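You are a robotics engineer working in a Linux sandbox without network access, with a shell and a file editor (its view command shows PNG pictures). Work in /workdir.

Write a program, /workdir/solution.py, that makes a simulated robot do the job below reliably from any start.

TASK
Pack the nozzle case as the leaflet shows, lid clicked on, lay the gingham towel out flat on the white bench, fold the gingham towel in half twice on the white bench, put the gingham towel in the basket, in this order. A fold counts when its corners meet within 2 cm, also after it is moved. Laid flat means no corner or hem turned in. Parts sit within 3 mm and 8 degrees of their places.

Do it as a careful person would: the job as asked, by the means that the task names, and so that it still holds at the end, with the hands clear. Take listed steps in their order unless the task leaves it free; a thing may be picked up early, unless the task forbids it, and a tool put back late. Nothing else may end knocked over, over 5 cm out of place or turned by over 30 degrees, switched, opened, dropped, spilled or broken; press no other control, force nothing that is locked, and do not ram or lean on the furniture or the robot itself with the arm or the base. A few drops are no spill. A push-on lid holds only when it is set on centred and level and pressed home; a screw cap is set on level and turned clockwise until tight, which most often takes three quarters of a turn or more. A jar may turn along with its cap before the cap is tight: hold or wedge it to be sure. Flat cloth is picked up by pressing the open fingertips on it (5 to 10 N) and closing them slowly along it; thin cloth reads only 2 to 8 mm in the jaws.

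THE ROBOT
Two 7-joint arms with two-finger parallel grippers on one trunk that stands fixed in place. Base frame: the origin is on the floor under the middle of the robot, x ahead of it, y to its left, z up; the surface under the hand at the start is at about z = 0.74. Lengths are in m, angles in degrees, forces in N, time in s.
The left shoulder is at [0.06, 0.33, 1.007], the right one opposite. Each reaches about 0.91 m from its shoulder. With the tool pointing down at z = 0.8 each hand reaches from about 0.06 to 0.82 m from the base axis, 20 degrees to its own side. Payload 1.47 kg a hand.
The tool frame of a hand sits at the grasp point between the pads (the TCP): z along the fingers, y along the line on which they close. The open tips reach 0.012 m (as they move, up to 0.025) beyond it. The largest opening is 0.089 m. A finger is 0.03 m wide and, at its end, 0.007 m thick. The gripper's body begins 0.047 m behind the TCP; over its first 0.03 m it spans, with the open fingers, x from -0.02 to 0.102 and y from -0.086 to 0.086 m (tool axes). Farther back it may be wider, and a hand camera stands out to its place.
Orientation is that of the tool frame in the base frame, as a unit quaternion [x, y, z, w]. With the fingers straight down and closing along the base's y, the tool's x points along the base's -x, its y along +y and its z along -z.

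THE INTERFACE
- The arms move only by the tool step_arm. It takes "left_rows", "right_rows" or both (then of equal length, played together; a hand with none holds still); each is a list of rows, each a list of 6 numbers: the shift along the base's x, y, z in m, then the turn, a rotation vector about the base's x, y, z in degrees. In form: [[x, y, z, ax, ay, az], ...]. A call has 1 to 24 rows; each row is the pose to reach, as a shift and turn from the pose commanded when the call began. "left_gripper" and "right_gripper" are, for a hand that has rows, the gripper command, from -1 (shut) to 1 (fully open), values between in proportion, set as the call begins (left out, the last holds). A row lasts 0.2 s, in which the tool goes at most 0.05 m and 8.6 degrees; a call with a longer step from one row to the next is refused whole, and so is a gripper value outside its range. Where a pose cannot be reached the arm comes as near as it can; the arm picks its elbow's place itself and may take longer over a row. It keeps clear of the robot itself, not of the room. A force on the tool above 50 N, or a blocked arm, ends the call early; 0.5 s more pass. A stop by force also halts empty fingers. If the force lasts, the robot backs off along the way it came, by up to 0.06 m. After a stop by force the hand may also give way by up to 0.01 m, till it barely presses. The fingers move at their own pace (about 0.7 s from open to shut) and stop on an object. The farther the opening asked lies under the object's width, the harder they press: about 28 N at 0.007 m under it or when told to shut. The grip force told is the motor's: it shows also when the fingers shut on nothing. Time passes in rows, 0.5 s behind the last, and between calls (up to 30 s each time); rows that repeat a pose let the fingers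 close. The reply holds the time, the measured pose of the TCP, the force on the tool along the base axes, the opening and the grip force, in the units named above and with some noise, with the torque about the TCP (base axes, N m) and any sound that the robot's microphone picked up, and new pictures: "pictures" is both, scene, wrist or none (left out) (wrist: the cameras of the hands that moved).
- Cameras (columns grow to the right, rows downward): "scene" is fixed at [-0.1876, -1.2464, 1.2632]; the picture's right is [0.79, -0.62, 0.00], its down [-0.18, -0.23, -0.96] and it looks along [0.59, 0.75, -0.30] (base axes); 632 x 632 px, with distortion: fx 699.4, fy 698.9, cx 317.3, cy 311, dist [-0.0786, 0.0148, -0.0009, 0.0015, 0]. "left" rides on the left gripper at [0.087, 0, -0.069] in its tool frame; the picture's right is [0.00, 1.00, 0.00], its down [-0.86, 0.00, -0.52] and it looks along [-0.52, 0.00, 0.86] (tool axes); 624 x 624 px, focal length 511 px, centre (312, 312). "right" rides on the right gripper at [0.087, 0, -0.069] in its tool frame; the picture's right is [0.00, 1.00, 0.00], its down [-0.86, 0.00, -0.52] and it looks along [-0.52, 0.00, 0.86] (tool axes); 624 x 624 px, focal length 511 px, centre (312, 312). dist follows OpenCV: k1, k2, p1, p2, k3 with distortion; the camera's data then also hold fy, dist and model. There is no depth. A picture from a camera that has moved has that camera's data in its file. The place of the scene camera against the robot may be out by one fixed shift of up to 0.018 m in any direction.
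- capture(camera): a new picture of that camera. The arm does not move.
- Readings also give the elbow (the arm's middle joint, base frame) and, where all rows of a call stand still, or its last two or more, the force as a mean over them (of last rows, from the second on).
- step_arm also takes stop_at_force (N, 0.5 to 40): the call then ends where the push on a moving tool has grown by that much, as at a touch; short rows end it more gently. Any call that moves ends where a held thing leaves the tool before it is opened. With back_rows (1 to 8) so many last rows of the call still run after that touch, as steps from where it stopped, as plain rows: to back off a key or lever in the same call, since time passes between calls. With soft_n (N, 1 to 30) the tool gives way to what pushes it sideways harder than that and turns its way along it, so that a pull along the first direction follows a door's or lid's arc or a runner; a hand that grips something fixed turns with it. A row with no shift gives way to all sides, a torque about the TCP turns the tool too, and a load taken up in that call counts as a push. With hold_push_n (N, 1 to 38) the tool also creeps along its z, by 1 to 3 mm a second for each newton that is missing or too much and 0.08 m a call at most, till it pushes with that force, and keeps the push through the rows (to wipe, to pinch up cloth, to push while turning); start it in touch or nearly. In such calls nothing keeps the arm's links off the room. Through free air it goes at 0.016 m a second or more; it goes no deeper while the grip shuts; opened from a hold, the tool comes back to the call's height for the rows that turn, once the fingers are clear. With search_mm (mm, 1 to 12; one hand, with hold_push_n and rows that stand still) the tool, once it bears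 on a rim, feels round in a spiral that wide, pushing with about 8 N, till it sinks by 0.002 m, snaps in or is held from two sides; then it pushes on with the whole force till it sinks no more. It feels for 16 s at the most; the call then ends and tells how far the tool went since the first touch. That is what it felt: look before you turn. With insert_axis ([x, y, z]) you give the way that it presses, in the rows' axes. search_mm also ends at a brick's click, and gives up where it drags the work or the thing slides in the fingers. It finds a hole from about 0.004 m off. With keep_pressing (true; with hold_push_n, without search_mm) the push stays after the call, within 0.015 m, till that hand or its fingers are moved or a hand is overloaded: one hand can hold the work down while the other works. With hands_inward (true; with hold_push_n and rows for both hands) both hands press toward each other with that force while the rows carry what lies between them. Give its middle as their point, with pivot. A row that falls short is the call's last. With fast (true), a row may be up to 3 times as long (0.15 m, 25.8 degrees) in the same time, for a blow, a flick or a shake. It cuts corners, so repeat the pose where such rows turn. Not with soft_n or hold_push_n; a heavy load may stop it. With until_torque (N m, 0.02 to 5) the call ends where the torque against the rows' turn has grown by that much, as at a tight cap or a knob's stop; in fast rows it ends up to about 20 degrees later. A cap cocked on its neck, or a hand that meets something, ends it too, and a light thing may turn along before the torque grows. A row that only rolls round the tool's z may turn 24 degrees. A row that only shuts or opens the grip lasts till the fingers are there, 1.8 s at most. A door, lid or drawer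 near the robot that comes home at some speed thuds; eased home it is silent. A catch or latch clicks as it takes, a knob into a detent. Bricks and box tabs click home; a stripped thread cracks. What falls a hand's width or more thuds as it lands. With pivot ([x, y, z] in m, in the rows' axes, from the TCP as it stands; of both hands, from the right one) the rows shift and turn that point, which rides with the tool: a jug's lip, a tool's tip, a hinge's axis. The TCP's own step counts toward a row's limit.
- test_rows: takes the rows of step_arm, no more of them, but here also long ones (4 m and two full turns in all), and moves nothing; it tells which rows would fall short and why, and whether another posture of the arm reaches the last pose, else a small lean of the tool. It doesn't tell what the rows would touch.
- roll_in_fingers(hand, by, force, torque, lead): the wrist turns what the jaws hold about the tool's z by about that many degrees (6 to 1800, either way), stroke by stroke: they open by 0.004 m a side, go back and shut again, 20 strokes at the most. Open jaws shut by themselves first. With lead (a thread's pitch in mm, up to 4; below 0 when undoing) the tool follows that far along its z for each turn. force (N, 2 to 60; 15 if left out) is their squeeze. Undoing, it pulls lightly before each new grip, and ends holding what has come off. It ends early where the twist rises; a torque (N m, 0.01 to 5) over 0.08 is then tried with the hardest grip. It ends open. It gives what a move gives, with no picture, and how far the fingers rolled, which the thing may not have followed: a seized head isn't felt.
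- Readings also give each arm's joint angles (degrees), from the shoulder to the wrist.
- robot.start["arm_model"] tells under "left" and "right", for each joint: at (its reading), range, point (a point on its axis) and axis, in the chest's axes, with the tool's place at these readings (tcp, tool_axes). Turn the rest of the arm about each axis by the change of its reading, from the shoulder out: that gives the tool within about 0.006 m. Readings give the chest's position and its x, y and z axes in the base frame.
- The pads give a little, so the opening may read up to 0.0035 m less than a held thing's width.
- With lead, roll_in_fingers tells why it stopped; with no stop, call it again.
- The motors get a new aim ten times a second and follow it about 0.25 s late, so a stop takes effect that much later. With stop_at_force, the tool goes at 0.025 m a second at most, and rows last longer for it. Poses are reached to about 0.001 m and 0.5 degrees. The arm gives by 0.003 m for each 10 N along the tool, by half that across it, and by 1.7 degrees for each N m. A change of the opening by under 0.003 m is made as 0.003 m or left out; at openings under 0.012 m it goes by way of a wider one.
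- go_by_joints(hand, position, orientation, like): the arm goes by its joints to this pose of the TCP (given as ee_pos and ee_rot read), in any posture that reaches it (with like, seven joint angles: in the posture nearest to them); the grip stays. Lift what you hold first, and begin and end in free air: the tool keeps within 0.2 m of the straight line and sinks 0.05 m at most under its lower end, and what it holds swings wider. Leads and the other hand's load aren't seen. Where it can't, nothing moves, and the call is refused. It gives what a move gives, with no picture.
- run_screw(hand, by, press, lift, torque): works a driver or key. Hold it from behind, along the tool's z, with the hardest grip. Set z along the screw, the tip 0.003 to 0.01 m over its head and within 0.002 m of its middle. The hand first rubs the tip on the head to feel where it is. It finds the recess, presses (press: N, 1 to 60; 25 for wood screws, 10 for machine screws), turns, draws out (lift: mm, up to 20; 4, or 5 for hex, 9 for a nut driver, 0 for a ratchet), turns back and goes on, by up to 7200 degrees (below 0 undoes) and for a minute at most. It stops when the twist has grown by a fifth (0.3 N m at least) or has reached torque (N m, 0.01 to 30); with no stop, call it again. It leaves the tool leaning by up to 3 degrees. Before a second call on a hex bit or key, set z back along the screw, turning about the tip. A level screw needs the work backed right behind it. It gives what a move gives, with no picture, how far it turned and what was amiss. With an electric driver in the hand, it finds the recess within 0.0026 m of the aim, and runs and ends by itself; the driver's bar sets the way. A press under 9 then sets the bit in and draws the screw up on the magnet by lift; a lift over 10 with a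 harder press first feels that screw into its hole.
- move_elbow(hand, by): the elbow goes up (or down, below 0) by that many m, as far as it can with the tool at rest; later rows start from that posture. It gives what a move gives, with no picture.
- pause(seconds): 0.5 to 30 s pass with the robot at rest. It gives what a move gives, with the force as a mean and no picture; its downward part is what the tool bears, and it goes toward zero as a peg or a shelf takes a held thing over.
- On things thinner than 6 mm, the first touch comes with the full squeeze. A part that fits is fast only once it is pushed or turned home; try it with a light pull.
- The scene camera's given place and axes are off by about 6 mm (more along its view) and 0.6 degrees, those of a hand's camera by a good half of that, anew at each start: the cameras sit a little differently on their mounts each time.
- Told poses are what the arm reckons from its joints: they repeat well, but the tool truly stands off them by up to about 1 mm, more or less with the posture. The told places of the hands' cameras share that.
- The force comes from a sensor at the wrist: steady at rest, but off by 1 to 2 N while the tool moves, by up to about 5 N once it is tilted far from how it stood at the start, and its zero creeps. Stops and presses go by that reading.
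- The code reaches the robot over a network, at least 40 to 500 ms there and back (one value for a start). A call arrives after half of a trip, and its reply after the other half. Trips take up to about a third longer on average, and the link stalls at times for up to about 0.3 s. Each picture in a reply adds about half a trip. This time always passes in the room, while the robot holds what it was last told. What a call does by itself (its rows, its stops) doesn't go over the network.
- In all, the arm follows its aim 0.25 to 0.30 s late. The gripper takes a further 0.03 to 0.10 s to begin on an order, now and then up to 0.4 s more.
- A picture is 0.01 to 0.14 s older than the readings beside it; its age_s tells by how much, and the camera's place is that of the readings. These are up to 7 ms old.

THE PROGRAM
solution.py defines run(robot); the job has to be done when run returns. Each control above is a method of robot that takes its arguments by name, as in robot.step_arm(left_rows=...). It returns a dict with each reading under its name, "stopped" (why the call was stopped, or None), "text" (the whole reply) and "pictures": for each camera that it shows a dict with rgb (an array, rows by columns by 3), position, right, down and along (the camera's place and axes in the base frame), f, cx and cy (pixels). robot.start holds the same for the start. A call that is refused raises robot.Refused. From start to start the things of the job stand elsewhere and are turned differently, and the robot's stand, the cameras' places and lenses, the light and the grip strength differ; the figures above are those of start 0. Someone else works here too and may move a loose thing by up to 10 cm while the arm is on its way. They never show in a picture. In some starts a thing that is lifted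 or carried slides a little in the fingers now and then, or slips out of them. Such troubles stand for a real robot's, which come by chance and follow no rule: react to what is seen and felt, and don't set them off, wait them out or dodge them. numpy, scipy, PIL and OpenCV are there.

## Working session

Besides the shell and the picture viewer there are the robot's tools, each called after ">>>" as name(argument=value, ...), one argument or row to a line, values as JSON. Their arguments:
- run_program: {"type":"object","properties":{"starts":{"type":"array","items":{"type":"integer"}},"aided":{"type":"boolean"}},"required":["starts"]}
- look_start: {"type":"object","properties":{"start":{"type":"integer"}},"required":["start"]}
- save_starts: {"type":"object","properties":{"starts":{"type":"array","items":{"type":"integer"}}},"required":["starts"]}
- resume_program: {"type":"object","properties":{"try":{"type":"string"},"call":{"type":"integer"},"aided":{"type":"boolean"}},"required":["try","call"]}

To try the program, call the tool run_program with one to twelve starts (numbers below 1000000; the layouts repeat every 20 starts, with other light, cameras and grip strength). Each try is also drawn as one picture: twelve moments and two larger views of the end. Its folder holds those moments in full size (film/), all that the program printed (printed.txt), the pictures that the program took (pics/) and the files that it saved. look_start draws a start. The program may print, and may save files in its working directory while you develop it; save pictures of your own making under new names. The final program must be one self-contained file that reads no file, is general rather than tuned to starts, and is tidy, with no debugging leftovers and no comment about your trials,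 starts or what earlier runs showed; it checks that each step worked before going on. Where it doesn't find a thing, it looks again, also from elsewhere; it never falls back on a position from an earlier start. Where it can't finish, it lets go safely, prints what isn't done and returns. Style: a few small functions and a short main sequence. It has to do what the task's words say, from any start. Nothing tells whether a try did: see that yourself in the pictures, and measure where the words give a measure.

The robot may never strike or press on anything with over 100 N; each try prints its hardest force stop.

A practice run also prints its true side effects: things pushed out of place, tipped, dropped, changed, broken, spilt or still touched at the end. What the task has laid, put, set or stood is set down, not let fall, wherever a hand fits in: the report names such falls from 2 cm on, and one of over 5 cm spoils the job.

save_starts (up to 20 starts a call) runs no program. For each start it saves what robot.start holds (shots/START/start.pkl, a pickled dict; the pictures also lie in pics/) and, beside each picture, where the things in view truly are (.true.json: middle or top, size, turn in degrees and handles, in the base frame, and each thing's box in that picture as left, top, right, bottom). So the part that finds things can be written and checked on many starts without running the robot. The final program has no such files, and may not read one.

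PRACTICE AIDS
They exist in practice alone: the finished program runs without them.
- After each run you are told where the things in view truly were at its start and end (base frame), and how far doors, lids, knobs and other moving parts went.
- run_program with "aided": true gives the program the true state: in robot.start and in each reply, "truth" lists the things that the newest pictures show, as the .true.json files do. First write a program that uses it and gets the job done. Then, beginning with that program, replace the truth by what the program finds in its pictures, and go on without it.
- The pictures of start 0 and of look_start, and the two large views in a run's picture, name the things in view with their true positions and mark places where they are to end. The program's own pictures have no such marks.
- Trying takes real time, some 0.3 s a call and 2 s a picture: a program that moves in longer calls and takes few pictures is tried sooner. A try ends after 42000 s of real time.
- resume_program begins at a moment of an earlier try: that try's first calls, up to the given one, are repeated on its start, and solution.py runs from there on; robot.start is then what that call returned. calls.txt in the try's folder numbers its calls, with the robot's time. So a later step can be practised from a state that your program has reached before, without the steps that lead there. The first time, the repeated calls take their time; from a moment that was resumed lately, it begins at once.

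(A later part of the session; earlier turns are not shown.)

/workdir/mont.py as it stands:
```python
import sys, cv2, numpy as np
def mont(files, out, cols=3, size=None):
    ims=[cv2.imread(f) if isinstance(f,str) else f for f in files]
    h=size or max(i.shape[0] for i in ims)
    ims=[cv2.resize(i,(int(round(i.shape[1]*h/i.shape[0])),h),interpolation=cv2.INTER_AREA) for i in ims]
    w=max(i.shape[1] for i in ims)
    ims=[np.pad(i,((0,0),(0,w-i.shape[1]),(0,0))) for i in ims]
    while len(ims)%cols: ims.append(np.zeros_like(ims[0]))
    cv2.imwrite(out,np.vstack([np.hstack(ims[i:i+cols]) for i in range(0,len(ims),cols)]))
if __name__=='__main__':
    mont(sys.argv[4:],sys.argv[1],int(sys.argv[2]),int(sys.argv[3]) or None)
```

```bash
cd /workdir && for s in 713 712 705; do echo == $s; grep BENCH runs/017_start$s/log.txt; grep -B3 -m1 blocked runs/017_start$s/log.txt | cut -c1-260; done; for s in 706 716; do echo == $s; grep -B9 SETBACK runs/017_start$s/log.txt | cut -c1-230; done
```

```text
== 713
BENCH Bench(front=np.float64(0.1972140446673525), middle=np.float64(-0.013411342958104727), half=np.float64(0.26149999999999995))
    110.0 l[0.5382, 0.2132, 0.835]y89 F[0.0, -0.1, -0.1] o0.0 e[0.19, 0.32, 1.28] r[0.5295, -0.2402, 0.835]y269 F[0.0, 0.0, -0.1] o0.0 e[0.18, -0.35, 1.28]   
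    112.0 l[0.2881, 0.194, 0.8158]y89 F[-0.1, -0.1, -0.2] o0.0 e[-0.02, 0.33, 1.29] r[0.287, -0.2121, 0.8164]y270 F[0.4, -0.3, 0.3] o0.0 e[-0.06, -0.29, 1.28] w0.000  
    114.6 l[0.2881, 0.1935, 0.7694]y90 F[0.0, -0.1, 0.1] o0.0 e[0.04, 0.31, 1.3] r[0.2875, -0.2105, 0.7691]y270 F[0.4, -0.4, 0.2] o0.0 e[0.02, -0.29, 1.3]  {'stop_at_force': 4} 
    119.3 l[0.2774, 0.1968, 0.7693]y90 F[0.1, -0.2, -0.4] o0.0 e[0.12, 0.49, 1.25] r[0.2763, -0.2151, 0.7691]y270 F[0.4, 0.0, 0.0] o0.0 e[0.08, -0.46, 1.27]   STOP stopped in row 3 (left hand): the arm was blocked (forearm on something outside); the commanded 
== 712
BENCH Bench(front=np.float64(0.3480377036332114), middle=np.float64(0.01040348932689375), half=np.float64(0.25549999999999995))
     TRUE towel [[0.551, -0.131, 0.741], [0.537, -0.133, 0.741], [0.552, -0.136, 0.745], [0.553, -0.131, 0.742]] top 0.767 open 0.25
    199.3 r[0.4094, -0.1035, 0.7751]y90 F[0.0, 0.2, -0.1] o27.9 e[0.05, -0.13, 1.23] l[0.4069, 0.0826, 0.7751]y90 F[-0.1, -0.3, 0.3] o27.5 e[0.25, 0.41, 1.22] w0.028  
    200.6 r[0.4084, -0.1025, 0.8441]y90 F[-0.3, 0.1, -0.3] o27.9 e[0.02, -0.16, 1.25] l[0.4065, 0.083, 0.8438]y90 F[0.0, 0.1, 0.1] o27.5 e[0.21, 0.42, 1.24]   
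    202.2 r[0.4097, -0.202, 0.8939]y90 F[-0.1, 0.2, -0.3] o27.9 e[0.0, -0.18, 1.26] l[0.4087, 0.1799, 0.8946]y90 F[-0.1, -0.3, -0.1] o27.5 e[0.14, 0.5, 1.23]   STOP stopped in row 3 (left hand): the arm was blocked (forearm on something outside); the commanded
== 705
BENCH Bench(front=np.float64(0.29629711209800336), middle=np.float64(0.007093687130010656), half=np.float64(0.2865))
     TRUE towel [[0.577, -0.096, 0.741], [0.584, -0.084, 0.745], [0.582, 0.229, 0.742], [0.58, 0.222, 0.741]] top 0.754 open 0.51
STATE fold1 [320, 228, 320, 234] [2, 2, 7, 6] 0.515
VAR side -1
    180.1 r[0.5319, -0.0958, 0.9025]y180 F[-0.8, 2.0, -0.5] o64.9 e[0.15, -0.22, 1.27] l[0.3665, 0.1667, 0.9363]y179 F[-0.4, -0.4, 0.3] o64.5 e[0.1, 0.5, 1.25] w0.065  STOP stopped in row 9 (left hand): the arm was blocked (forearm on something outside); the c
== 706
    193.2 r[0.5933, 0.1811, 0.849]y176 F[0.0, 0.4, -0.2] o44.8 e[0.27, -0.16, 1.14] l[0.3525, 0.2037, 0.8502]y175 F[0.2, -0.4, 0.4] o44.8 e[0.01, 0.33, 1.3] w0.045  
  > weave_shift (  [0.5976 0.1851]) = [-0.004 -0.001]
  > weave_shift (  [0.3523 0.2041]) = [-0.001 -0.001]
    196.2 r[0.5897, 0.1814, 0.8142]y175 F[-0.6, 0.6, -1.3] o44.8 e[0.27, -0.15, 1.12] l[0.3512, 0.2033, 0.8164]y176 F[-0.2, -0.6, 0.9] o44.8 e[0.04, 0.32, 1.3]   
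    199.0 r[0.5916, 0.1809, 0.7711]y176 F[0.1, 0.6, 0.1] o44.8 e[0.28, -0.15, 1.1] l[0.3514, 0.2026, 0.7694]y176 F[-0.4, -0.4, 0.9] o44.8 e[0.09, 0.31, 1.3]  {'stop_at_force': 4} 
    200.3 r[0.5931, 0.1825, 0.7672]y176 F[-0.5, 0.0, 5.3] o45.2 e[0.28, -0.15, 1.09] l[0.3517, 0.2022, 0.7651]y176 F[-0.8, -0.2, 5.3] o45.2 e[0.1, 0.31, 1.3]  {'hold_push_n': 6} 
    201.4 r[0.5935, 0.182, 0.7676]y176 F[0.0, -0.8, 6.0] o33.6 e[0.28, -0.15, 1.09] l[0.3523, 0.2023, 0.7663]y176 F[0.3, -0.4, 4.2] o30.8 e[0.1, 0.31, 1.3] w0.033 {'hold_push_n': 6} 
    202.6 r[0.5937, 0.182, 0.7672]y176 F[0.1, -0.7, 5.3] o20.8 e[0.28, -0.15, 1.09] l[0.3529, 0.203, 0.7666]y176 F[-0.4, 0.7, 7.3] o21.2 e[0.1, 0.31, 1.3] w0.021 {'hold_push_n': 6} 
    208.5 r[0.5936, 0.1823, 0.7651]y176 F[-0.7, -0.3, 5.8] o0.0 e[0.28, -0.15, 1.09] l[0.3527, 0.2023, 0.7661]y176 F[-0.7, -0.8, 5.8] o2.8 e[0.1, 0.31, 1.3] w0.000 {'hold_push_n': 6} 
SETBACK missed the towel
== 716
    134.0 l[0.6703, -0.0369, 0.849]y178 F[0.3, 0.2, -0.1] o45.2 e[0.27, 0.15, 1.12] r[0.4184, -0.0278, 0.8508]y178 F[-0.2, 0.0, 0.2] o45.2 e[0.02, -0.12, 1.22] w0.045  
  > weave_shift (  [ 0.6714 -0.039 ]) = [ 0.    -0.001]
  > weave_shift (  [ 0.4177 -0.0292]) = [0.001 0.002]
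    137.4 l[0.6697, -0.0389, 0.8174]y178 F[0.1, 0.4, -0.3] o45.2 e[0.27, 0.15, 1.11] r[0.4186, -0.028, 0.816]y178 F[-0.2, 0.1, 0.2] o45.2 e[0.03, -0.11, 1.21]   
    140.1 l[0.67, -0.0399, 0.7696]y178 F[-0.2, 0.5, -0.2] o45.2 e[0.28, 0.14, 1.09] r[0.4186, -0.0268, 0.77]y178 F[-0.1, 0.1, 0.2] o45.2 e[0.05, -0.1, 1.19]  {'stop_at_force': 4} 
    141.4 l[0.672, -0.0407, 0.7661]y178 F[-1.5, 1.1, 6.5] o45.6 e[0.28, 0.14, 1.08] r[0.4195, -0.0265, 0.765]y178 F[-1.0, -0.5, 5.0] o45.2 e[0.05, -0.1, 1.19]  {'hold_push_n': 6} 
    142.6 l[0.6729, -0.0407, 0.7675]y178 F[0.0, 1.2, 7.0] o32.8 e[0.28, 0.14, 1.09] r[0.4201, -0.0261, 0.7664]y178 F[0.4, 0.3, 6.0] o31.2 e[0.05, -0.1, 1.19] w0.033 {'hold_push_n': 6} 
    143.8 l[0.6726, -0.0401, 0.7678]y178 F[0.6, 1.9, 6.5] o21.1 e[0.28, 0.14, 1.09] r[0.4204, -0.0262, 0.7668]y178 F[0.0, 0.1, 5.7] o18.8 e[0.05, -0.1, 1.19] w0.021 {'hold_push_n': 6} 
    149.7 l[0.6724, -0.0408, 0.7666]y178 F[0.3, 0.8, 6.3] o0.0 e[0.28, 0.14, 1.09] r[0.4204, -0.0264, 0.7662]y178 F[-0.3, -0.4, 6.0] o2.8 e[0.05, -0.09, 1.19] w0.000 {'hold_push_n': 6} 
SETBACK missed the towel
```

```bash
cd /workdir && python3 - <<'E'
import cv2,glob
from mont import mont
fs=[glob.glob(f'runs/017_start{s}/*scene_setback.png')[0] for s in (713,712,705,706)]
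mont(fs,'v/a.png',2,700)
E
```

```text
(no output)
```

View /workdir/v/a.png

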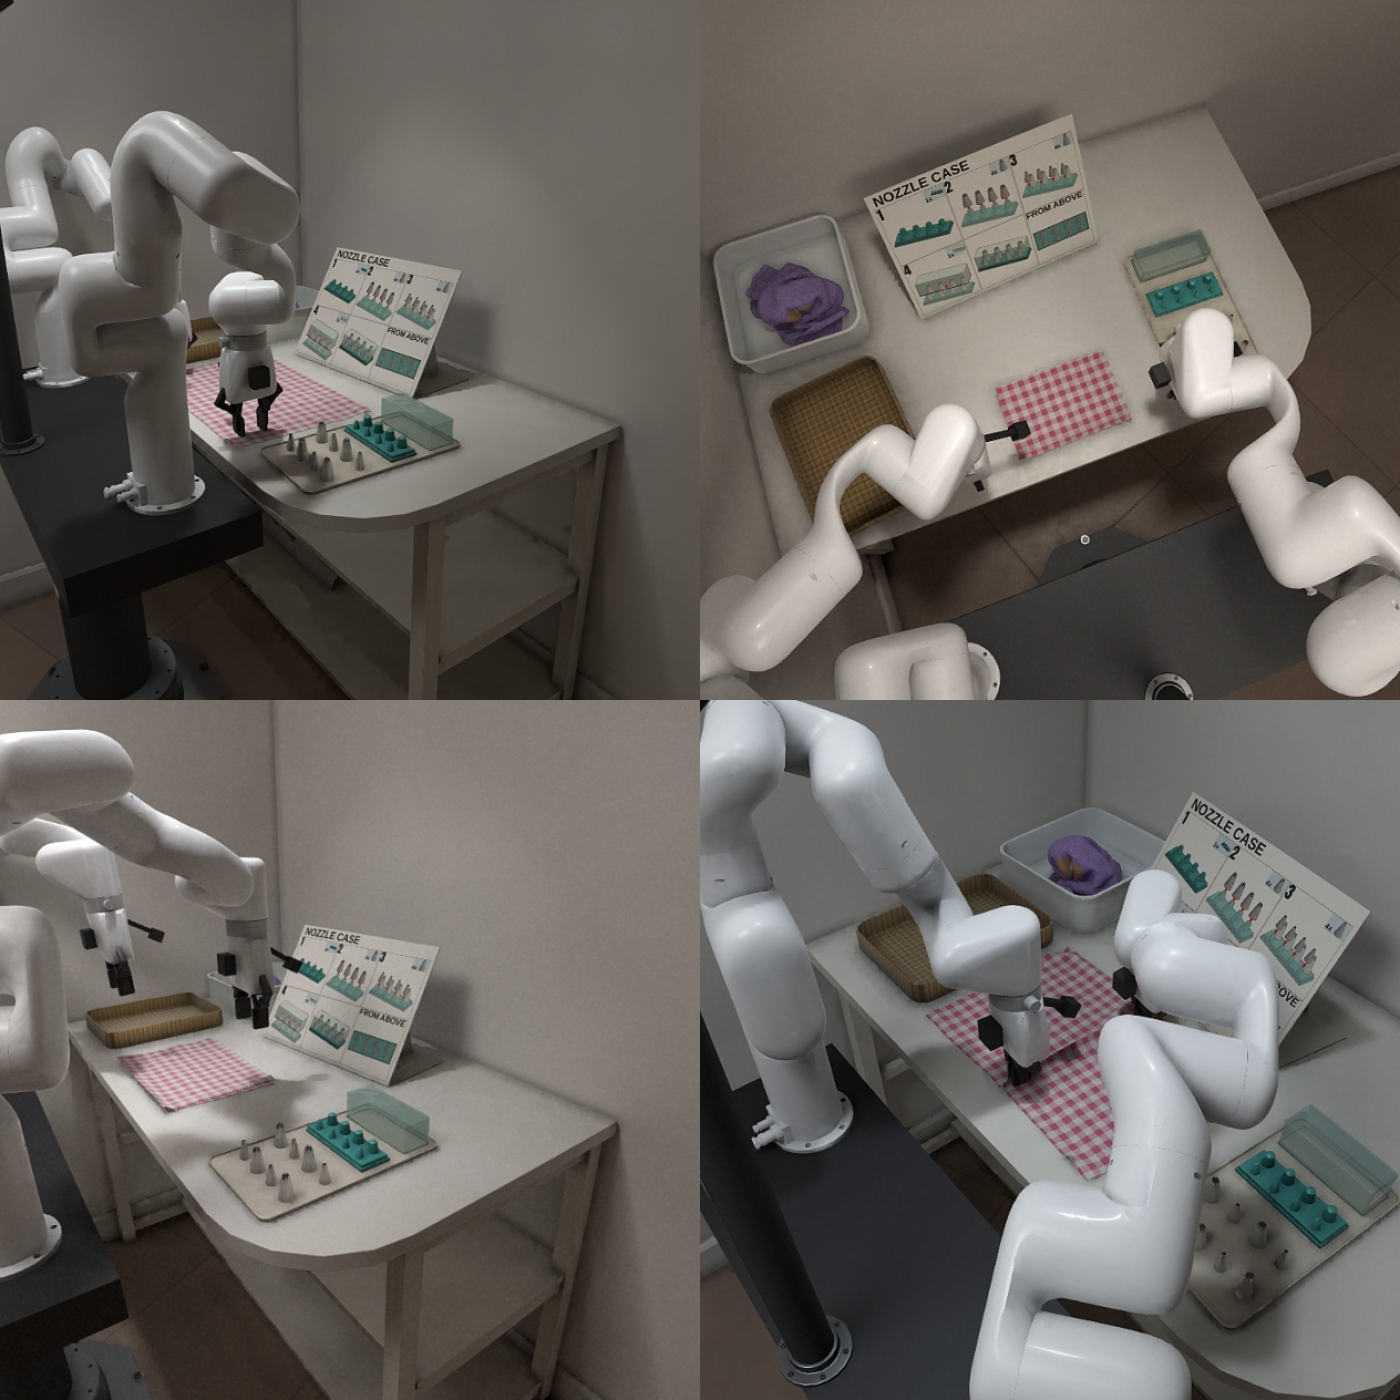

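```bash
cd /workdir; ls; wc -l src/*; cat src/a_head.py src/b_arms.py
```

```text
build.py
crop.py
dev.py
devhook.py
exp1.py
exp2.py
exp3.py
exp6.py
exp7.py
exp9.py
layouts.pkl
m_c3.py
m_c4.py
m_cloth.py
m_cloth2.py
m_dry.py
m_noz.py
mont.py
parts
pics
runs
shots
solution.py
src
src_bak_015
src_bak_016
start0
sumcloth.py
sumfold.py
sumlog.py
sumnoz.py
t_cal.py
t_cal2.py
t_case.py
t_fake.py
t_held0.py
t_held1.py
t_held2.py
t_lid.py
t_noz0.py
t_noz1.py
t_noz2.py
t_noz3.py
t_over.py
t_pin.py
t_r.py
t_r2.py
t_r3.py
t_r4.py
t_see.py
t_see2.py
t_see3.py
t_see4.py
t_see5.py
t_see6.py
t_tip.py
t_zoom.py
v
   86 src/a_head.py
  114 src/b_arms.py
  271 src/c_case.py
  105 src/d_see.py
  213 src/e_towel.py
  789 total
"""Packs the nozzle case, then spreads the gingham towel, folds it twice and lays it in the basket."""
from collections import namedtuple
from itertools import product

import cv2
import numpy as np
from scipy.ndimage import map_coordinates
from scipy.spatial.transform import Rotation

BENCH = 0.74
WIDE = 0.089
BOTH, LEFT, RIGHT = ("left", "right"), ("left",), ("right",)
SHOULDER = {"left": np.array([0.06, 0.33, 1.007]), "right": np.array([0.06, -0.33, 1.007])}
MOUNT = np.array([0.0, -0.0388, -0.104])


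class Setback(Exception):
    """A step did not go as planned; the caller looks again and tries anew."""


# ---------------------------------------------------------------- geometry

def unit(angle):
    return np.stack([np.cos(np.radians(angle)), np.sin(np.radians(angle))], -1)


def heading(v):
    return np.degrees(np.arctan2(v[1], v[0]))


def wrap(angle, about=0.0, period=360.0):
    return about + (angle - about + period / 2) % period - period / 2


def at_height(xy, z):
    return np.concatenate([xy, np.broadcast_to(z, np.shape(xy)[:-1])[..., None]], -1)


def pose(xy, z, yaw=180.0, pitch=0.0):
    """Tool pose; the camera faces towards yaw, and a pitch of -31 makes it look straight down."""
    return np.array([xy[0], xy[1], z, yaw, pitch, 0.0])


def rotation(p):
    return Rotation.from_euler("ZYX", [p[3], -p[4], p[5]], degrees=True) * Rotation.from_quat([0, 1, 0, 0])


def strain(hand, p):
    """1 where a pose is too far out for the arm, -1 where it would fold the arm against its base, else 0."""
    along = rotation(p).apply([0, 0, 1])
    wrist = p[:3] - 0.247 * along - SHOULDER[hand]
    if np.hypot(wrist @ along, np.linalg.norm(np.cross(wrist, along)) - 0.076) > 0.63:
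        return 1
    return -int(p[2] > 0.9 and np.linalg.norm(wrist[:2]) < 0.26)


def leaned(hand, p):
    """The pose with the tool leaned as far as the arm needs to reach it."""
    way, out = strain(hand, p), heading(p[:2] - SHOULDER[hand][:2])
    for lean in range(0, 50, 2):
        q = p + np.r_[0, 0, 0, 0, way * lean * unit(out - p[3])]
        if strain(hand, q) * way <= 0:
            break
    return q


def overhead(hand, xy, z):
    """The pose in which the hand's camera looks at a point of the bench from this height, straight down if it can."""
    for slant in range(0, 32, 3):
        p = pose(np.add(xy, [(z - BENCH) * np.tan(np.radians(slant)), 0]), z, 180, slant - 31)
        p[:3] -= rotation(p).apply([0.087, 0, -0.069])
        if strain(hand, p) >= 0:
            break
    return p


def search(score, guess, span, steps=7, rounds=5):
    """Coarse-to-fine grid search; returns the best parameters and their score."""
    grid = np.array(list(product(np.linspace(-1, 1, steps), repeat=len(guess))))
    for level in range(rounds):
        tries = guess + grid * span * (2.5 / steps) ** level
        scores = score(tries)
        guess = tries[np.argmax(scores)]
    return guess, scores.max()


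# ---------------------------------------------------------------- cameras and arms

class View:
    """One picture of a hand camera, which stands off the TCP by mount (in the camera's axes)."""

    def __init__(self, picture, tcp, mount):
        self.rgb = picture["rgb"].astype(np.float32)
        self.grey = self.rgb.mean(2)
        self.axes = np.array([picture["right"], picture["down"], picture["along"]])
        self.position = tcp + mount @ self.axes
        self.f, self.centre = picture["f"], np.array([picture["cx"], picture["cy"]]) - 0.5

    def project(self, points):
        local = (points - self.position) @ self.axes.T
        return self.f * local[..., :2] / np.maximum(local[..., 2:], 1e-3) + self.centre

    def sees(self, points, margin=0):
        return np.all(np.abs(self.project(points) - self.centre) < self.centre - margin, -1)

    def sample(self, image, points):
        pixels = self.project(points)
        return map_coordinates(image, [pixels[..., 1], pixels[..., 0]], order=1, mode="nearest")

    def on_plane(self, pixels, z):
        rays = at_height((pixels - self.centre) / self.f, 1.0) @ self.axes
        return self.position[:2] + rays[..., :2] * (z - self.position[2]) / np.minimum(rays[..., 2:], -1e-3)


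def fit_mount(picture, tcp, turn):
    """Where the hand's camera really sits, from the outline of the wide open fingers."""
    view, along = View(picture, tcp, MOUNT), np.linspace(0.15, 0.9, 12)[:, None]
    edge = np.array([-0.015, 0.045, 0.012]) + np.vstack([along * [0.03, 0, 0], along * [0, 0, -0.012]])
    edge = np.vstack([edge, edge * [1, -1, 1]])
    outward = np.tile(np.repeat([[0, 0, 1.0], [-1, 0, 0]], 12, 0), (2, 1))
    points = np.array([tcp + turn.apply(edge + outward * d / 1000) for d in (0.4, 1.2, 4, -0.4, -1.2, -4)])
    dark = np.median(view.sample(view.grey, tcp + turn.apply(edge * [0.3, 1, 0])))
    light = np.clip((view.grey - dark) / (dark + 30), 0.2, 1.2)

    def score(mounts):
        values = view.sample(light, points - ((mounts - MOUNT) @ view.axes)[:, None, None])
        return (values[:, :3] - values[:, 3:]).mean((1, 2))
    return search(score, MOUNT, np.array([0.008, 0.008, 0.014]), steps=9)


class Arms:
    """Absolute poses and calibrated pictures on top of the robot's relative rows."""

    def __init__(self, robot):
        self.robot, self.last = robot, robot.start
        self.yaw = {"left": 180 + self.last["left_joint angles"][6], "right": 180 - self.last["right_joint angles"][6]}
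        self.mount = {hand: (MOUNT, 0.0) for hand in BOTH}
        for hand in BOTH:
            if hand in self.last["pictures"]:
                self.view(hand)

    def at(self, hand):
        turn = Rotation.from_quat(self.last[hand + "_ee_rot"]) * Rotation.from_quat([0, 1, 0, 0]).inv()
        yaw, pitch, roll = turn.as_euler("ZYX", degrees=True)
        return np.r_[self.last[hand + "_ee_pos"], wrap(yaw, self.yaw[hand]), -pitch, roll]

    def opening(self, hand):
        return self.last[hand + "_opening"]

    def view(self, hand):
        picture, here = self.last["pictures"][hand], self.at(hand)
        if self.opening(hand) > WIDE - 0.001 and self.mount[hand][1] < 0.9:
            self.mount[hand] = max(self.mount[hand], fit_mount(picture, here[:3], rotation(here)), key=lambda m: m[1])
        return View(picture, here[:3], self.mount[hand][0])

    def look(self, hand):
        self.hold([hand], pictures="wrist")
        return self.view(hand)

    def play(self, rows, width=None, **options):
        """Plays equally long lists of poses; tells whether a touch that was asked for ended them."""
        for first in range(0, len(next(iter(rows.values()))), 24):
            call = dict(options)
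            for hand, poses in rows.items():
                here, part = self.at(hand), poses[first:first + 24]
                call[hand + "_rows"] = [
                    np.r_[p[:3] - here[:3], (rotation(p) * rotation(here).inv()).as_rotvec(degrees=True)].tolist()
                    for p in part]
                if width is not None:
                    call[hand + "_gripper"] = float(np.clip(2 * width / WIDE - 1, -1, 1))
            self.last = self.robot.step_arm(**call)
            self.yaw.update({hand: self.at(hand)[3] for hand in rows})
            stop = self.last["stopped"]
            if stop and "stop_at_force" in options and "changed by" in stop:
                return True
            if stop:
                raise Setback(stop)
            off = max(np.linalg.norm(self.at(h)[:3] - poses[first:first + 24][-1][:3]) for h, poses in rows.items())
            if off > 0.015 and "hold_push_n" not in options:
                raise Setback("a pose was out of reach")
        return False

    def move(self, paths, step=0.048, rest=0, **options):
        """Moves one or both hands in straight lines through a pose or a list of poses."""
        ways = {h: [self.at(h)] + [leaned(h, p) for p in np.atleast_2d(path)] for h, path in paths.items()}
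        rows = {hand: [] for hand in ways}
        for leg in range(1, len(next(iter(ways.values())))):
            spans = [way[leg] - way[leg - 1] for way in ways.values()]
            count = max(max(np.linalg.norm(s[:3]) / step, np.linalg.norm(s[3:]) / 7.0) for s in spans)
            for hand, way in ways.items():
                rows[hand] += list(np.linspace(way[leg - 1], way[leg], max(int(np.ceil(count)), 1) + 1)[1:])
        return self.play({hand: r + r[-1:] * rest for hand, r in rows.items()}, **options)

    def rise(self, hands, by, **options):
        return self.move({hand: self.at(hand) + [0, 0, by, 0, 0, 0] for hand in hands}, **options)

    def hold(self, hands, rows=1, **options):
        return self.play({hand: [self.at(hand)] * rows for hand in hands}, **options)
```

```bash
cd /workdir; cat src/e_towel.py; cat m_c4.py
```

```text
# ---------------------------------------------------------------- handling cloth; a grip holds each hand's fingertip pose

FINGER, CLOTH = 0.0245, BENCH + 0.005
OUTER = {"left": 1, "right": -1}
NEAR, FAR = 1, -1
AHEAD = np.array([1.0, 0.0])
TIP = {"left": (-0.001, -0.013), "right": (0.003, 0.008)}


def by_tips(hand, p, lift=0.0):
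    """The pose of the TCP that puts the fingertips at a pose, or that much over it."""
    q = leaned(hand, p + [0, 0, lift + FINGER, 0, 0, 0])
    return np.r_[p[:3] + [0, 0, lift] - rotation(q).apply([0, 0, FINGER]), q[3:]]


def reach(arms, grip, lifts, **options):
    return arms.move({hand: [by_tips(hand, p, lift) for lift in lifts] for hand, p in grip.items()}, **options)


def middle_of(grip):
    return np.mean(list(grip.values()), 0)[:2]


def carry(arms, grip, stops, **options):
    """Moves the hands as one through stops: x, y and z of their middle, and its turn. Returns the new grip."""
    middle = np.mean(list(grip.values()), 0)[:3]
    way = np.array([np.r_[middle, 0], *stops])
    way = np.vstack([np.linspace(a, b, int(abs(b[3] - a[3]) / 14) + 2)[1:] for a, b in zip(way, way[1:])])
    turns = Rotation.from_euler("z", way[:, 3:], degrees=True)
    paths = {hand: np.c_[way[:, :3] + turns.apply(p[:3] - middle), way[:, 3] + p[3], np.tile(p[4:], (len(way), 1))]
             for hand, p in grip.items()}
    arms.move({hand: [by_tips(hand, p) for p in path] for hand, path in paths.items()}, **options)
    return {hand: path[-1] for hand, path in paths.items()}


def overview(arms, bench):
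    """The left hand's view of the whole free space, with the right hand out of its way."""
    arms.move({"left": overhead("left", (bench.front + 0.11, bench.middle), 1.3),
               "right": pose((max(bench.front + 0.12, 0.4), bench.middle - 0.46), 0.92)}, width=WIDE)
    return arms.look("left")


def find_bench(arms):
    bench = Bench(0.3, 0.05, 0.25)
    for _ in range(4):
        guess, bench = bench, free_bench(overview(arms, bench))
        if bench is None:
            bench = look_around(arms, np.add(guess[:2], [0.2, 0]), 0.5, free_bench, "towel", "left")[0]
        if np.abs(np.subtract(guess, bench)[:2]).max() < 0.03:
            break
    return bench


def hover(arms, grip, width, shift_of):
    """Brings the open hands over their spots and corrects these by a close look."""
    reach(arms, grip, [0.08], width=width)
    arms.hold(grip, pictures="wrist")
    for hand, p in grip.items():
        shift = shift_of(hand, arms.view(hand))
        if shift is None:
            raise Setback("the towel is not where it was seen")
        p[:2] += shift


def touch_down(arms, grip, **options):
    reach(arms, grip, [0.047], **options)
    reach(arms, grip, [0], step=0.005, stop_at_force=4)
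    if max(arms.at(hand)[2] for hand in grip) > CLOTH + FINGER + 0.02:
        raise Setback("something is in the way")


def pinch(arms, grip, width, least, push=6):
    """Presses the open fingertips on the cloth and slowly draws it up between them."""
    touch_down(arms, grip)
    arms.hold(grip, rows=3, hold_push_n=push)
    for step in [*np.arange(width - 0.012, 0.0115, -0.012), 0]:
        arms.hold(grip, rows=1 if step else 2, hold_push_n=push, width=step)
    if min(arms.opening(hand) for hand in grip) < least:
        raise Setback("missed the towel")


def release(arms, grip):
    arms.hold(grip, width=0.028)
    reach(arms, grip, [0.07])


def put_down(arms, bench):
    """Draws whatever cloth is still held down onto the bench, lets go and lifts both hands clear."""
    holding = [hand for hand in BOTH if 0.0005 < arms.opening(hand) < 0.015 and arms.at(hand)[2] > BENCH + 0.06]
    if len(holding) == 1:
        (hand,), (other,) = holding, set(BOTH) - set(holding)
        arms.move({other: pose((max(bench.front + 0.12, 0.4), bench.middle + 0.42 * OUTER[other]), 1.0)}, width=0.04)
        way = [(0.24, 0.0, 1.3), (0.24, -0.17, 1.26), (0.12, 0.16, 0.85), (0.1, 0.19, 0.78)]
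        arms.move({hand: [pose((bench.front + x, bench.middle + y * OUTER[hand]), z) for x, y, z in way]}, step=0.04)
    elif holding:
        lay(arms, {hand: arms.at(hand) for hand in BOTH}, 0.285, np.array([bench.front + 0.07, bench.middle]), -AHEAD)
    arms.hold(BOTH, width=0.04)
    arms.move({hand: np.r_[arms.at(hand)[:2], max(arms.at(hand)[2], 0.87), arms.at(hand)[3:]] for hand in BOTH})


def stretch(arms, grip):
    """Moves the hands apart till the edge between them is just taut."""
    def pull():
        arms.hold(BOTH, rows=3)
        return (arms.last["right_contact_force"][1] - arms.last["left_contact_force"][1]) / 2

    def spaced(gap):
        return {hand: np.r_[p[0], middle_of(grip)[1] + OUTER[hand] * gap / 2, p[2:]] for hand, p in grip.items()}
    slack = pull()
    reach(arms, spaced(0.48), [0], step=0.01, stop_at_force=3)
    gap = arms.at("left")[1] - arms.at("right")[1]
    while pull() - slack > 1.2 and gap > 0.2:
        gap -= 0.008
        reach(arms, spaced(gap), [0])
    return spaced(gap)


def lay(arms, grip, length, end, way, turn=0.0, drag=0.02, height=0.007):
    """Lands the foot of the hanging cloth and draws it out flat along a way, the hands ending at end."""
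    grip = carry(arms, grip, [(*end - (length + drag + 0.05) * way, BENCH + length + 0.03, turn)], step=0.04, rest=2)
    stops = [(length + drag - 0.02, length - 0.015), (0.04, height + 0.018), (0, height)]
    return carry(arms, grip, [(*end - back * way, BENCH + up, 0) for back, up in stops], step=0.04)


# ---------------------------------------------------------------- spreading and folding the towel

def hem(shape, side):
    """The near or far hem: its corner for each hand, and its turn."""
    left, right = shape.corners[[0, 1] if side == NEAR else [3, 2]]
    return {"left": left, "right": right}, heading(left - right) - 90


def inside(bench, shape, side, across, along):
    """A grip that closes across the hem, inside both of its corners and clear of what stands beside them."""
    corners, turn = hem(shape, side)
    grip = {}
    for hand, corner in corners.items():
        inset = max(along, OUTER[hand] * (corner[1] - bench.middle) - bench.half + 0.018)
        spot = corner + side * across * unit(turn) - OUTER[hand] * inset * unit(turn + 90)
        grip[hand] = pose(spot, CLOTH, 180 - 90 * OUTER[hand] + turn)
    return grip


def flaw(shape, side):
    """How much is turned in along the near or far hem."""
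    first = 0 if side == NEAR else 2
    return max(shape.blunt[first:first + 2].max(), (TOWEL[0] - shape.sides[first]) / 3)


def spread(arms, bench, shape, side, flip):
    """Hangs the towel from the corners of a hem and lays it down, turned over or not; returns where that hem ends."""
    corners, turn = hem(shape, side)
    grip, heaped = inside(bench, shape, side, 0.01, 0.01), shape.area < 0.6
    if heaped:
        grip, turn = {hand: pose(corner + TIP[hand], CLOTH) for hand, corner in corners.items()}, 0
    hover(arms, grip, 0.04, lambda hand, view: corner_shift(view, corners[hand], turn + OUTER[hand] * (90 + 45 * side)))
    pinch(arms, grip, 0.04, 0.001)
    gap = np.linalg.norm(grip["left"][:2] - grip["right"][:2]) - 0.02
    high = {hand: pose((bench.front + 0.22, bench.middle + OUTER[hand] * gap / 2), 1.075, p[3] - turn, -15 * heaped)
            for hand, p in grip.items()}
    arms.move({hand: [by_tips(hand, grip[hand], 0.05), by_tips(hand, high[hand])] for hand in BOTH})
    grip = stretch(arms, high)
    bunched = (0.45 - grip["left"][1] + grip["right"][1]) * np.sign(arms.opening("right") - arms.opening("left"))
    way = side if flip else -side
    end = (bench.front + (0.335 if way > 0 else 0.055), bench.middle + np.clip(0.42 * bunched, -0.033, 0.033))
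    release(arms, lay(arms, grip, 0.285, np.array(end), way * AHEAD))
    return -way


def iron(arms, bench, shape, side):
    """Strokes the corners of a hem outwards, just over the cloth, and presses them flat."""
    ends = inside(bench, shape, side, 0.0, 0.009)
    touch_down(arms, inside(bench, shape, side, 0.06, 0.03), width=0)
    reach(arms, ends, [-0.001], step=0.015)
    arms.hold(BOTH, rows=4, hold_push_n=8)
    reach(arms, ends, [0.07])


def fold(arms, bench, view, shape, layers, side):
    """Lifts the towel along its middle from near to far, so that its halves hang together, and lays them down."""
    near, far = middle_line(shape)
    turn, width = heading(far - near), V['width'][layers - 1]
    spots = far - 0.03 * unit(turn), near + (0.03, 0.018)[layers - 1] * unit(turn)
    grip = {hand: pose(spot, CLOTH, 180 + turn) for hand, spot in zip(BOTH[::side], spots)}
    reach(arms, {hand: p + [0, 0.12 * OUTER[hand], 0, 0, 0, 0] for hand, p in grip.items()}, [0.13], width=width)
    hover(arms, grip, width, lambda hand, close: weave_shift(close, view, grip[hand][:2]))
    pinch(arms, grip, width, 0.001, V['push'][layers - 1])
    length, here = TOWEL[layers - 1] / 2 - width / 2 + 0.002, middle_of(grip)
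    end = np.array([np.clip(0.36, bench.front + 0.06, bench.front + 0.08),
                    np.clip(0.03 + 0.04 * side, bench.middle - 0.07, bench.middle + 0.07)])
    grip = carry(arms, grip, [(*here, CLOTH + 0.02, 0), (*here, BENCH + length + 0.035, 0),
                              (bench.front + 0.22, end[1], BENCH + length + 0.035, 90 * side - turn)], step=0.035)
    grip = lay(arms, grip, length, end, -AHEAD, drag=(0.05, V['drag'])[layers - 1], height=0.004 + 0.003 * layers)
    release(arms, grip)
    reach(arms, {hand: p + [0, 0.1 * OUTER[hand], 0, 0, 0, 0] for hand, p in grip.items()}, [0.12])


def to_basket(arms, view, shape, side, basket):
    """Takes the folded towel by its left or right end and draws it into the basket."""
    near, far = shape.corners[[0, 3] if side > 0 else [1, 2]]
    turn, (width, inset, share, push) = heading(far - near), V['carry']
    inward = -side * unit(turn + 90)
    grip = {"left": pose(near + share * (far - near) + inset * inward, CLOTH + 0.004, 180 + turn)}
    hover(arms, grip, width, lambda hand, close: weave_shift(close, view, grip[hand][:2]))
    pinch(arms, grip, width, 0.001, push)
    here, along = middle_of(grip), unit(basket[2])
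    centre = basket[:2] + side * (share - 0.5) * 0.15 * unit(basket[2] + 90)
    grip = carry(arms, grip, [(*here, CLOTH + 0.03, 0), (*here + 0.06 * inward, BENCH + 0.2, 0), (*here + 0.06 * inward, 1.03, 0),
                              (*centre + 0.085 * along, 1.03, basket[2] + 90 * side - turn)], step=0.035, rest=2)
    stops = [(0.09, 0.985), (0.125, 0.97), (0.085, 0.935), (-0.06, 0.778), (-0.095, 0.76)]
    release(arms, carry(arms, grip, [(*centre + ahead * along, z, 0) for ahead, z in stops], step=0.03))


trace('free_bench','find_basket','weave_shift','corner_shift')
def state(arms,bench,tag):
    view=overview(arms,bench); s=towel_shape(view)
    log('STATE',tag,np.round(s.sides*1000).astype(int).tolist(),np.round(s.blunt*1000).astype(int).tolist(),'%.3f'%s.area); return view,s
def after(name,tag):
    f=globals()[name]
    def g(arms,*a,**k):
        r=f(arms,*a,**k)
        if name=='stretch': log('GAP %.0f'%((r['left'][1]-r['right'][1])*1000))
        if STAGE[0]: scene(arms,tag+STAGE[0])
        return r
    globals()[name]=g
STAGE=['']; after('pinch','pinched'); after('lay','laid'); after('stretch','')
_carry=carry
def carry(arms,grip,stops,**o):
    r=_carry(arms,grip,stops,**o)
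    if STAGE[0] and (o.get('rest') or STAGE[0]=='3'): scene(arms,'hang'+STAGE[0])
    return r
def is_flat(s): return max(flaw(s,NEAR),flaw(s,FAR))<0.014 and s.sides[[1,3]].min()>0.295 and s.area>0.97
def flatten(arms,bench):
    held,ready,smoothed,tag=FAR,False,False,'start'
    for k in range(6):
        view,s=state(arms,bench,tag)
        if smoothed and is_flat(s): return view,s,held
        try:
            if ready and s.area>0.95:
                ready,smoothed,tag=False,True,'wiped'; iron(arms,bench,s,-held); iron(arms,bench,s,held)
            else:
                flip=s.area<0.6 or flaw(s,-held)>max(0.02,flaw(s,held)); side=NEAR if s.area<0.6 else held if flip else -held
                tag=f'spread{"nf"[int(flip)]}{side}'; ready,smoothed=False,False
                held=spread(arms,bench,s,side,flip); ready=not flip
        except Setback as e:
            log('MISS',e); put_down(arms,bench); tag='spreadmiss'
    raise Setback('not flat')
ORDER=[706,707,718,713,714,712,716,704,710,702,705,700]
v=ORDER.index(START) if START in ORDER else 0
V=dict(width=[(0.045,0.045),(0.045,0.065),(0.04,0.05)][v%3],push=[(6,6),(6,10)][v//3%2],drag=[0.05,0.09][v%2],
       carry=[(0.07,0.031,0.5,6),(0.05,0.017,0.5,10),(0.07,0.031,0.65,10),(0.06,0.024,0.5,6)][v%4],same=v in(2,7,9))
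def body(arms):
    log('VAR',V)
    bench=find_bench(arms); log('BENCH',bench); f,m,_=bench
    view,s,held=flatten(arms,bench)
    far=middle_line(s)[1]; side=1 if far[1]<0.6*(far[0]-0.5) else -1; log('VAR side',side)
    STAGE[0]='1'; fold(arms,bench,view,s,1,side); view,s=state(arms,bench,'fold1')
    if not V['same']: side=-side*held
    STAGE[0]='2'; log('VAR side',side); fold(arms,bench,view,s,2,side)
    B=look_around(arms,(f+0.17,m+0.39),0.52,find_basket,'basket','left')[0]; view,s=state(arms,bench,'fold2')
    STAGE[0]='3'; to_basket(arms,view,s,side,B)
    arms.move({'left':overhead('left',B[:2]-[0.03,0],1.15)},width=WIDE); arms.look('left'); log('STATE basket')
def run(robot):
    arms=Arms(robot); log(arms.mount)
    try: body(arms); print('done',arms.last['time_s'])
    except Setback as e:
        log('SETBACK',e); print('setback',str(e)[:80]); scene(arms,'setback')
```

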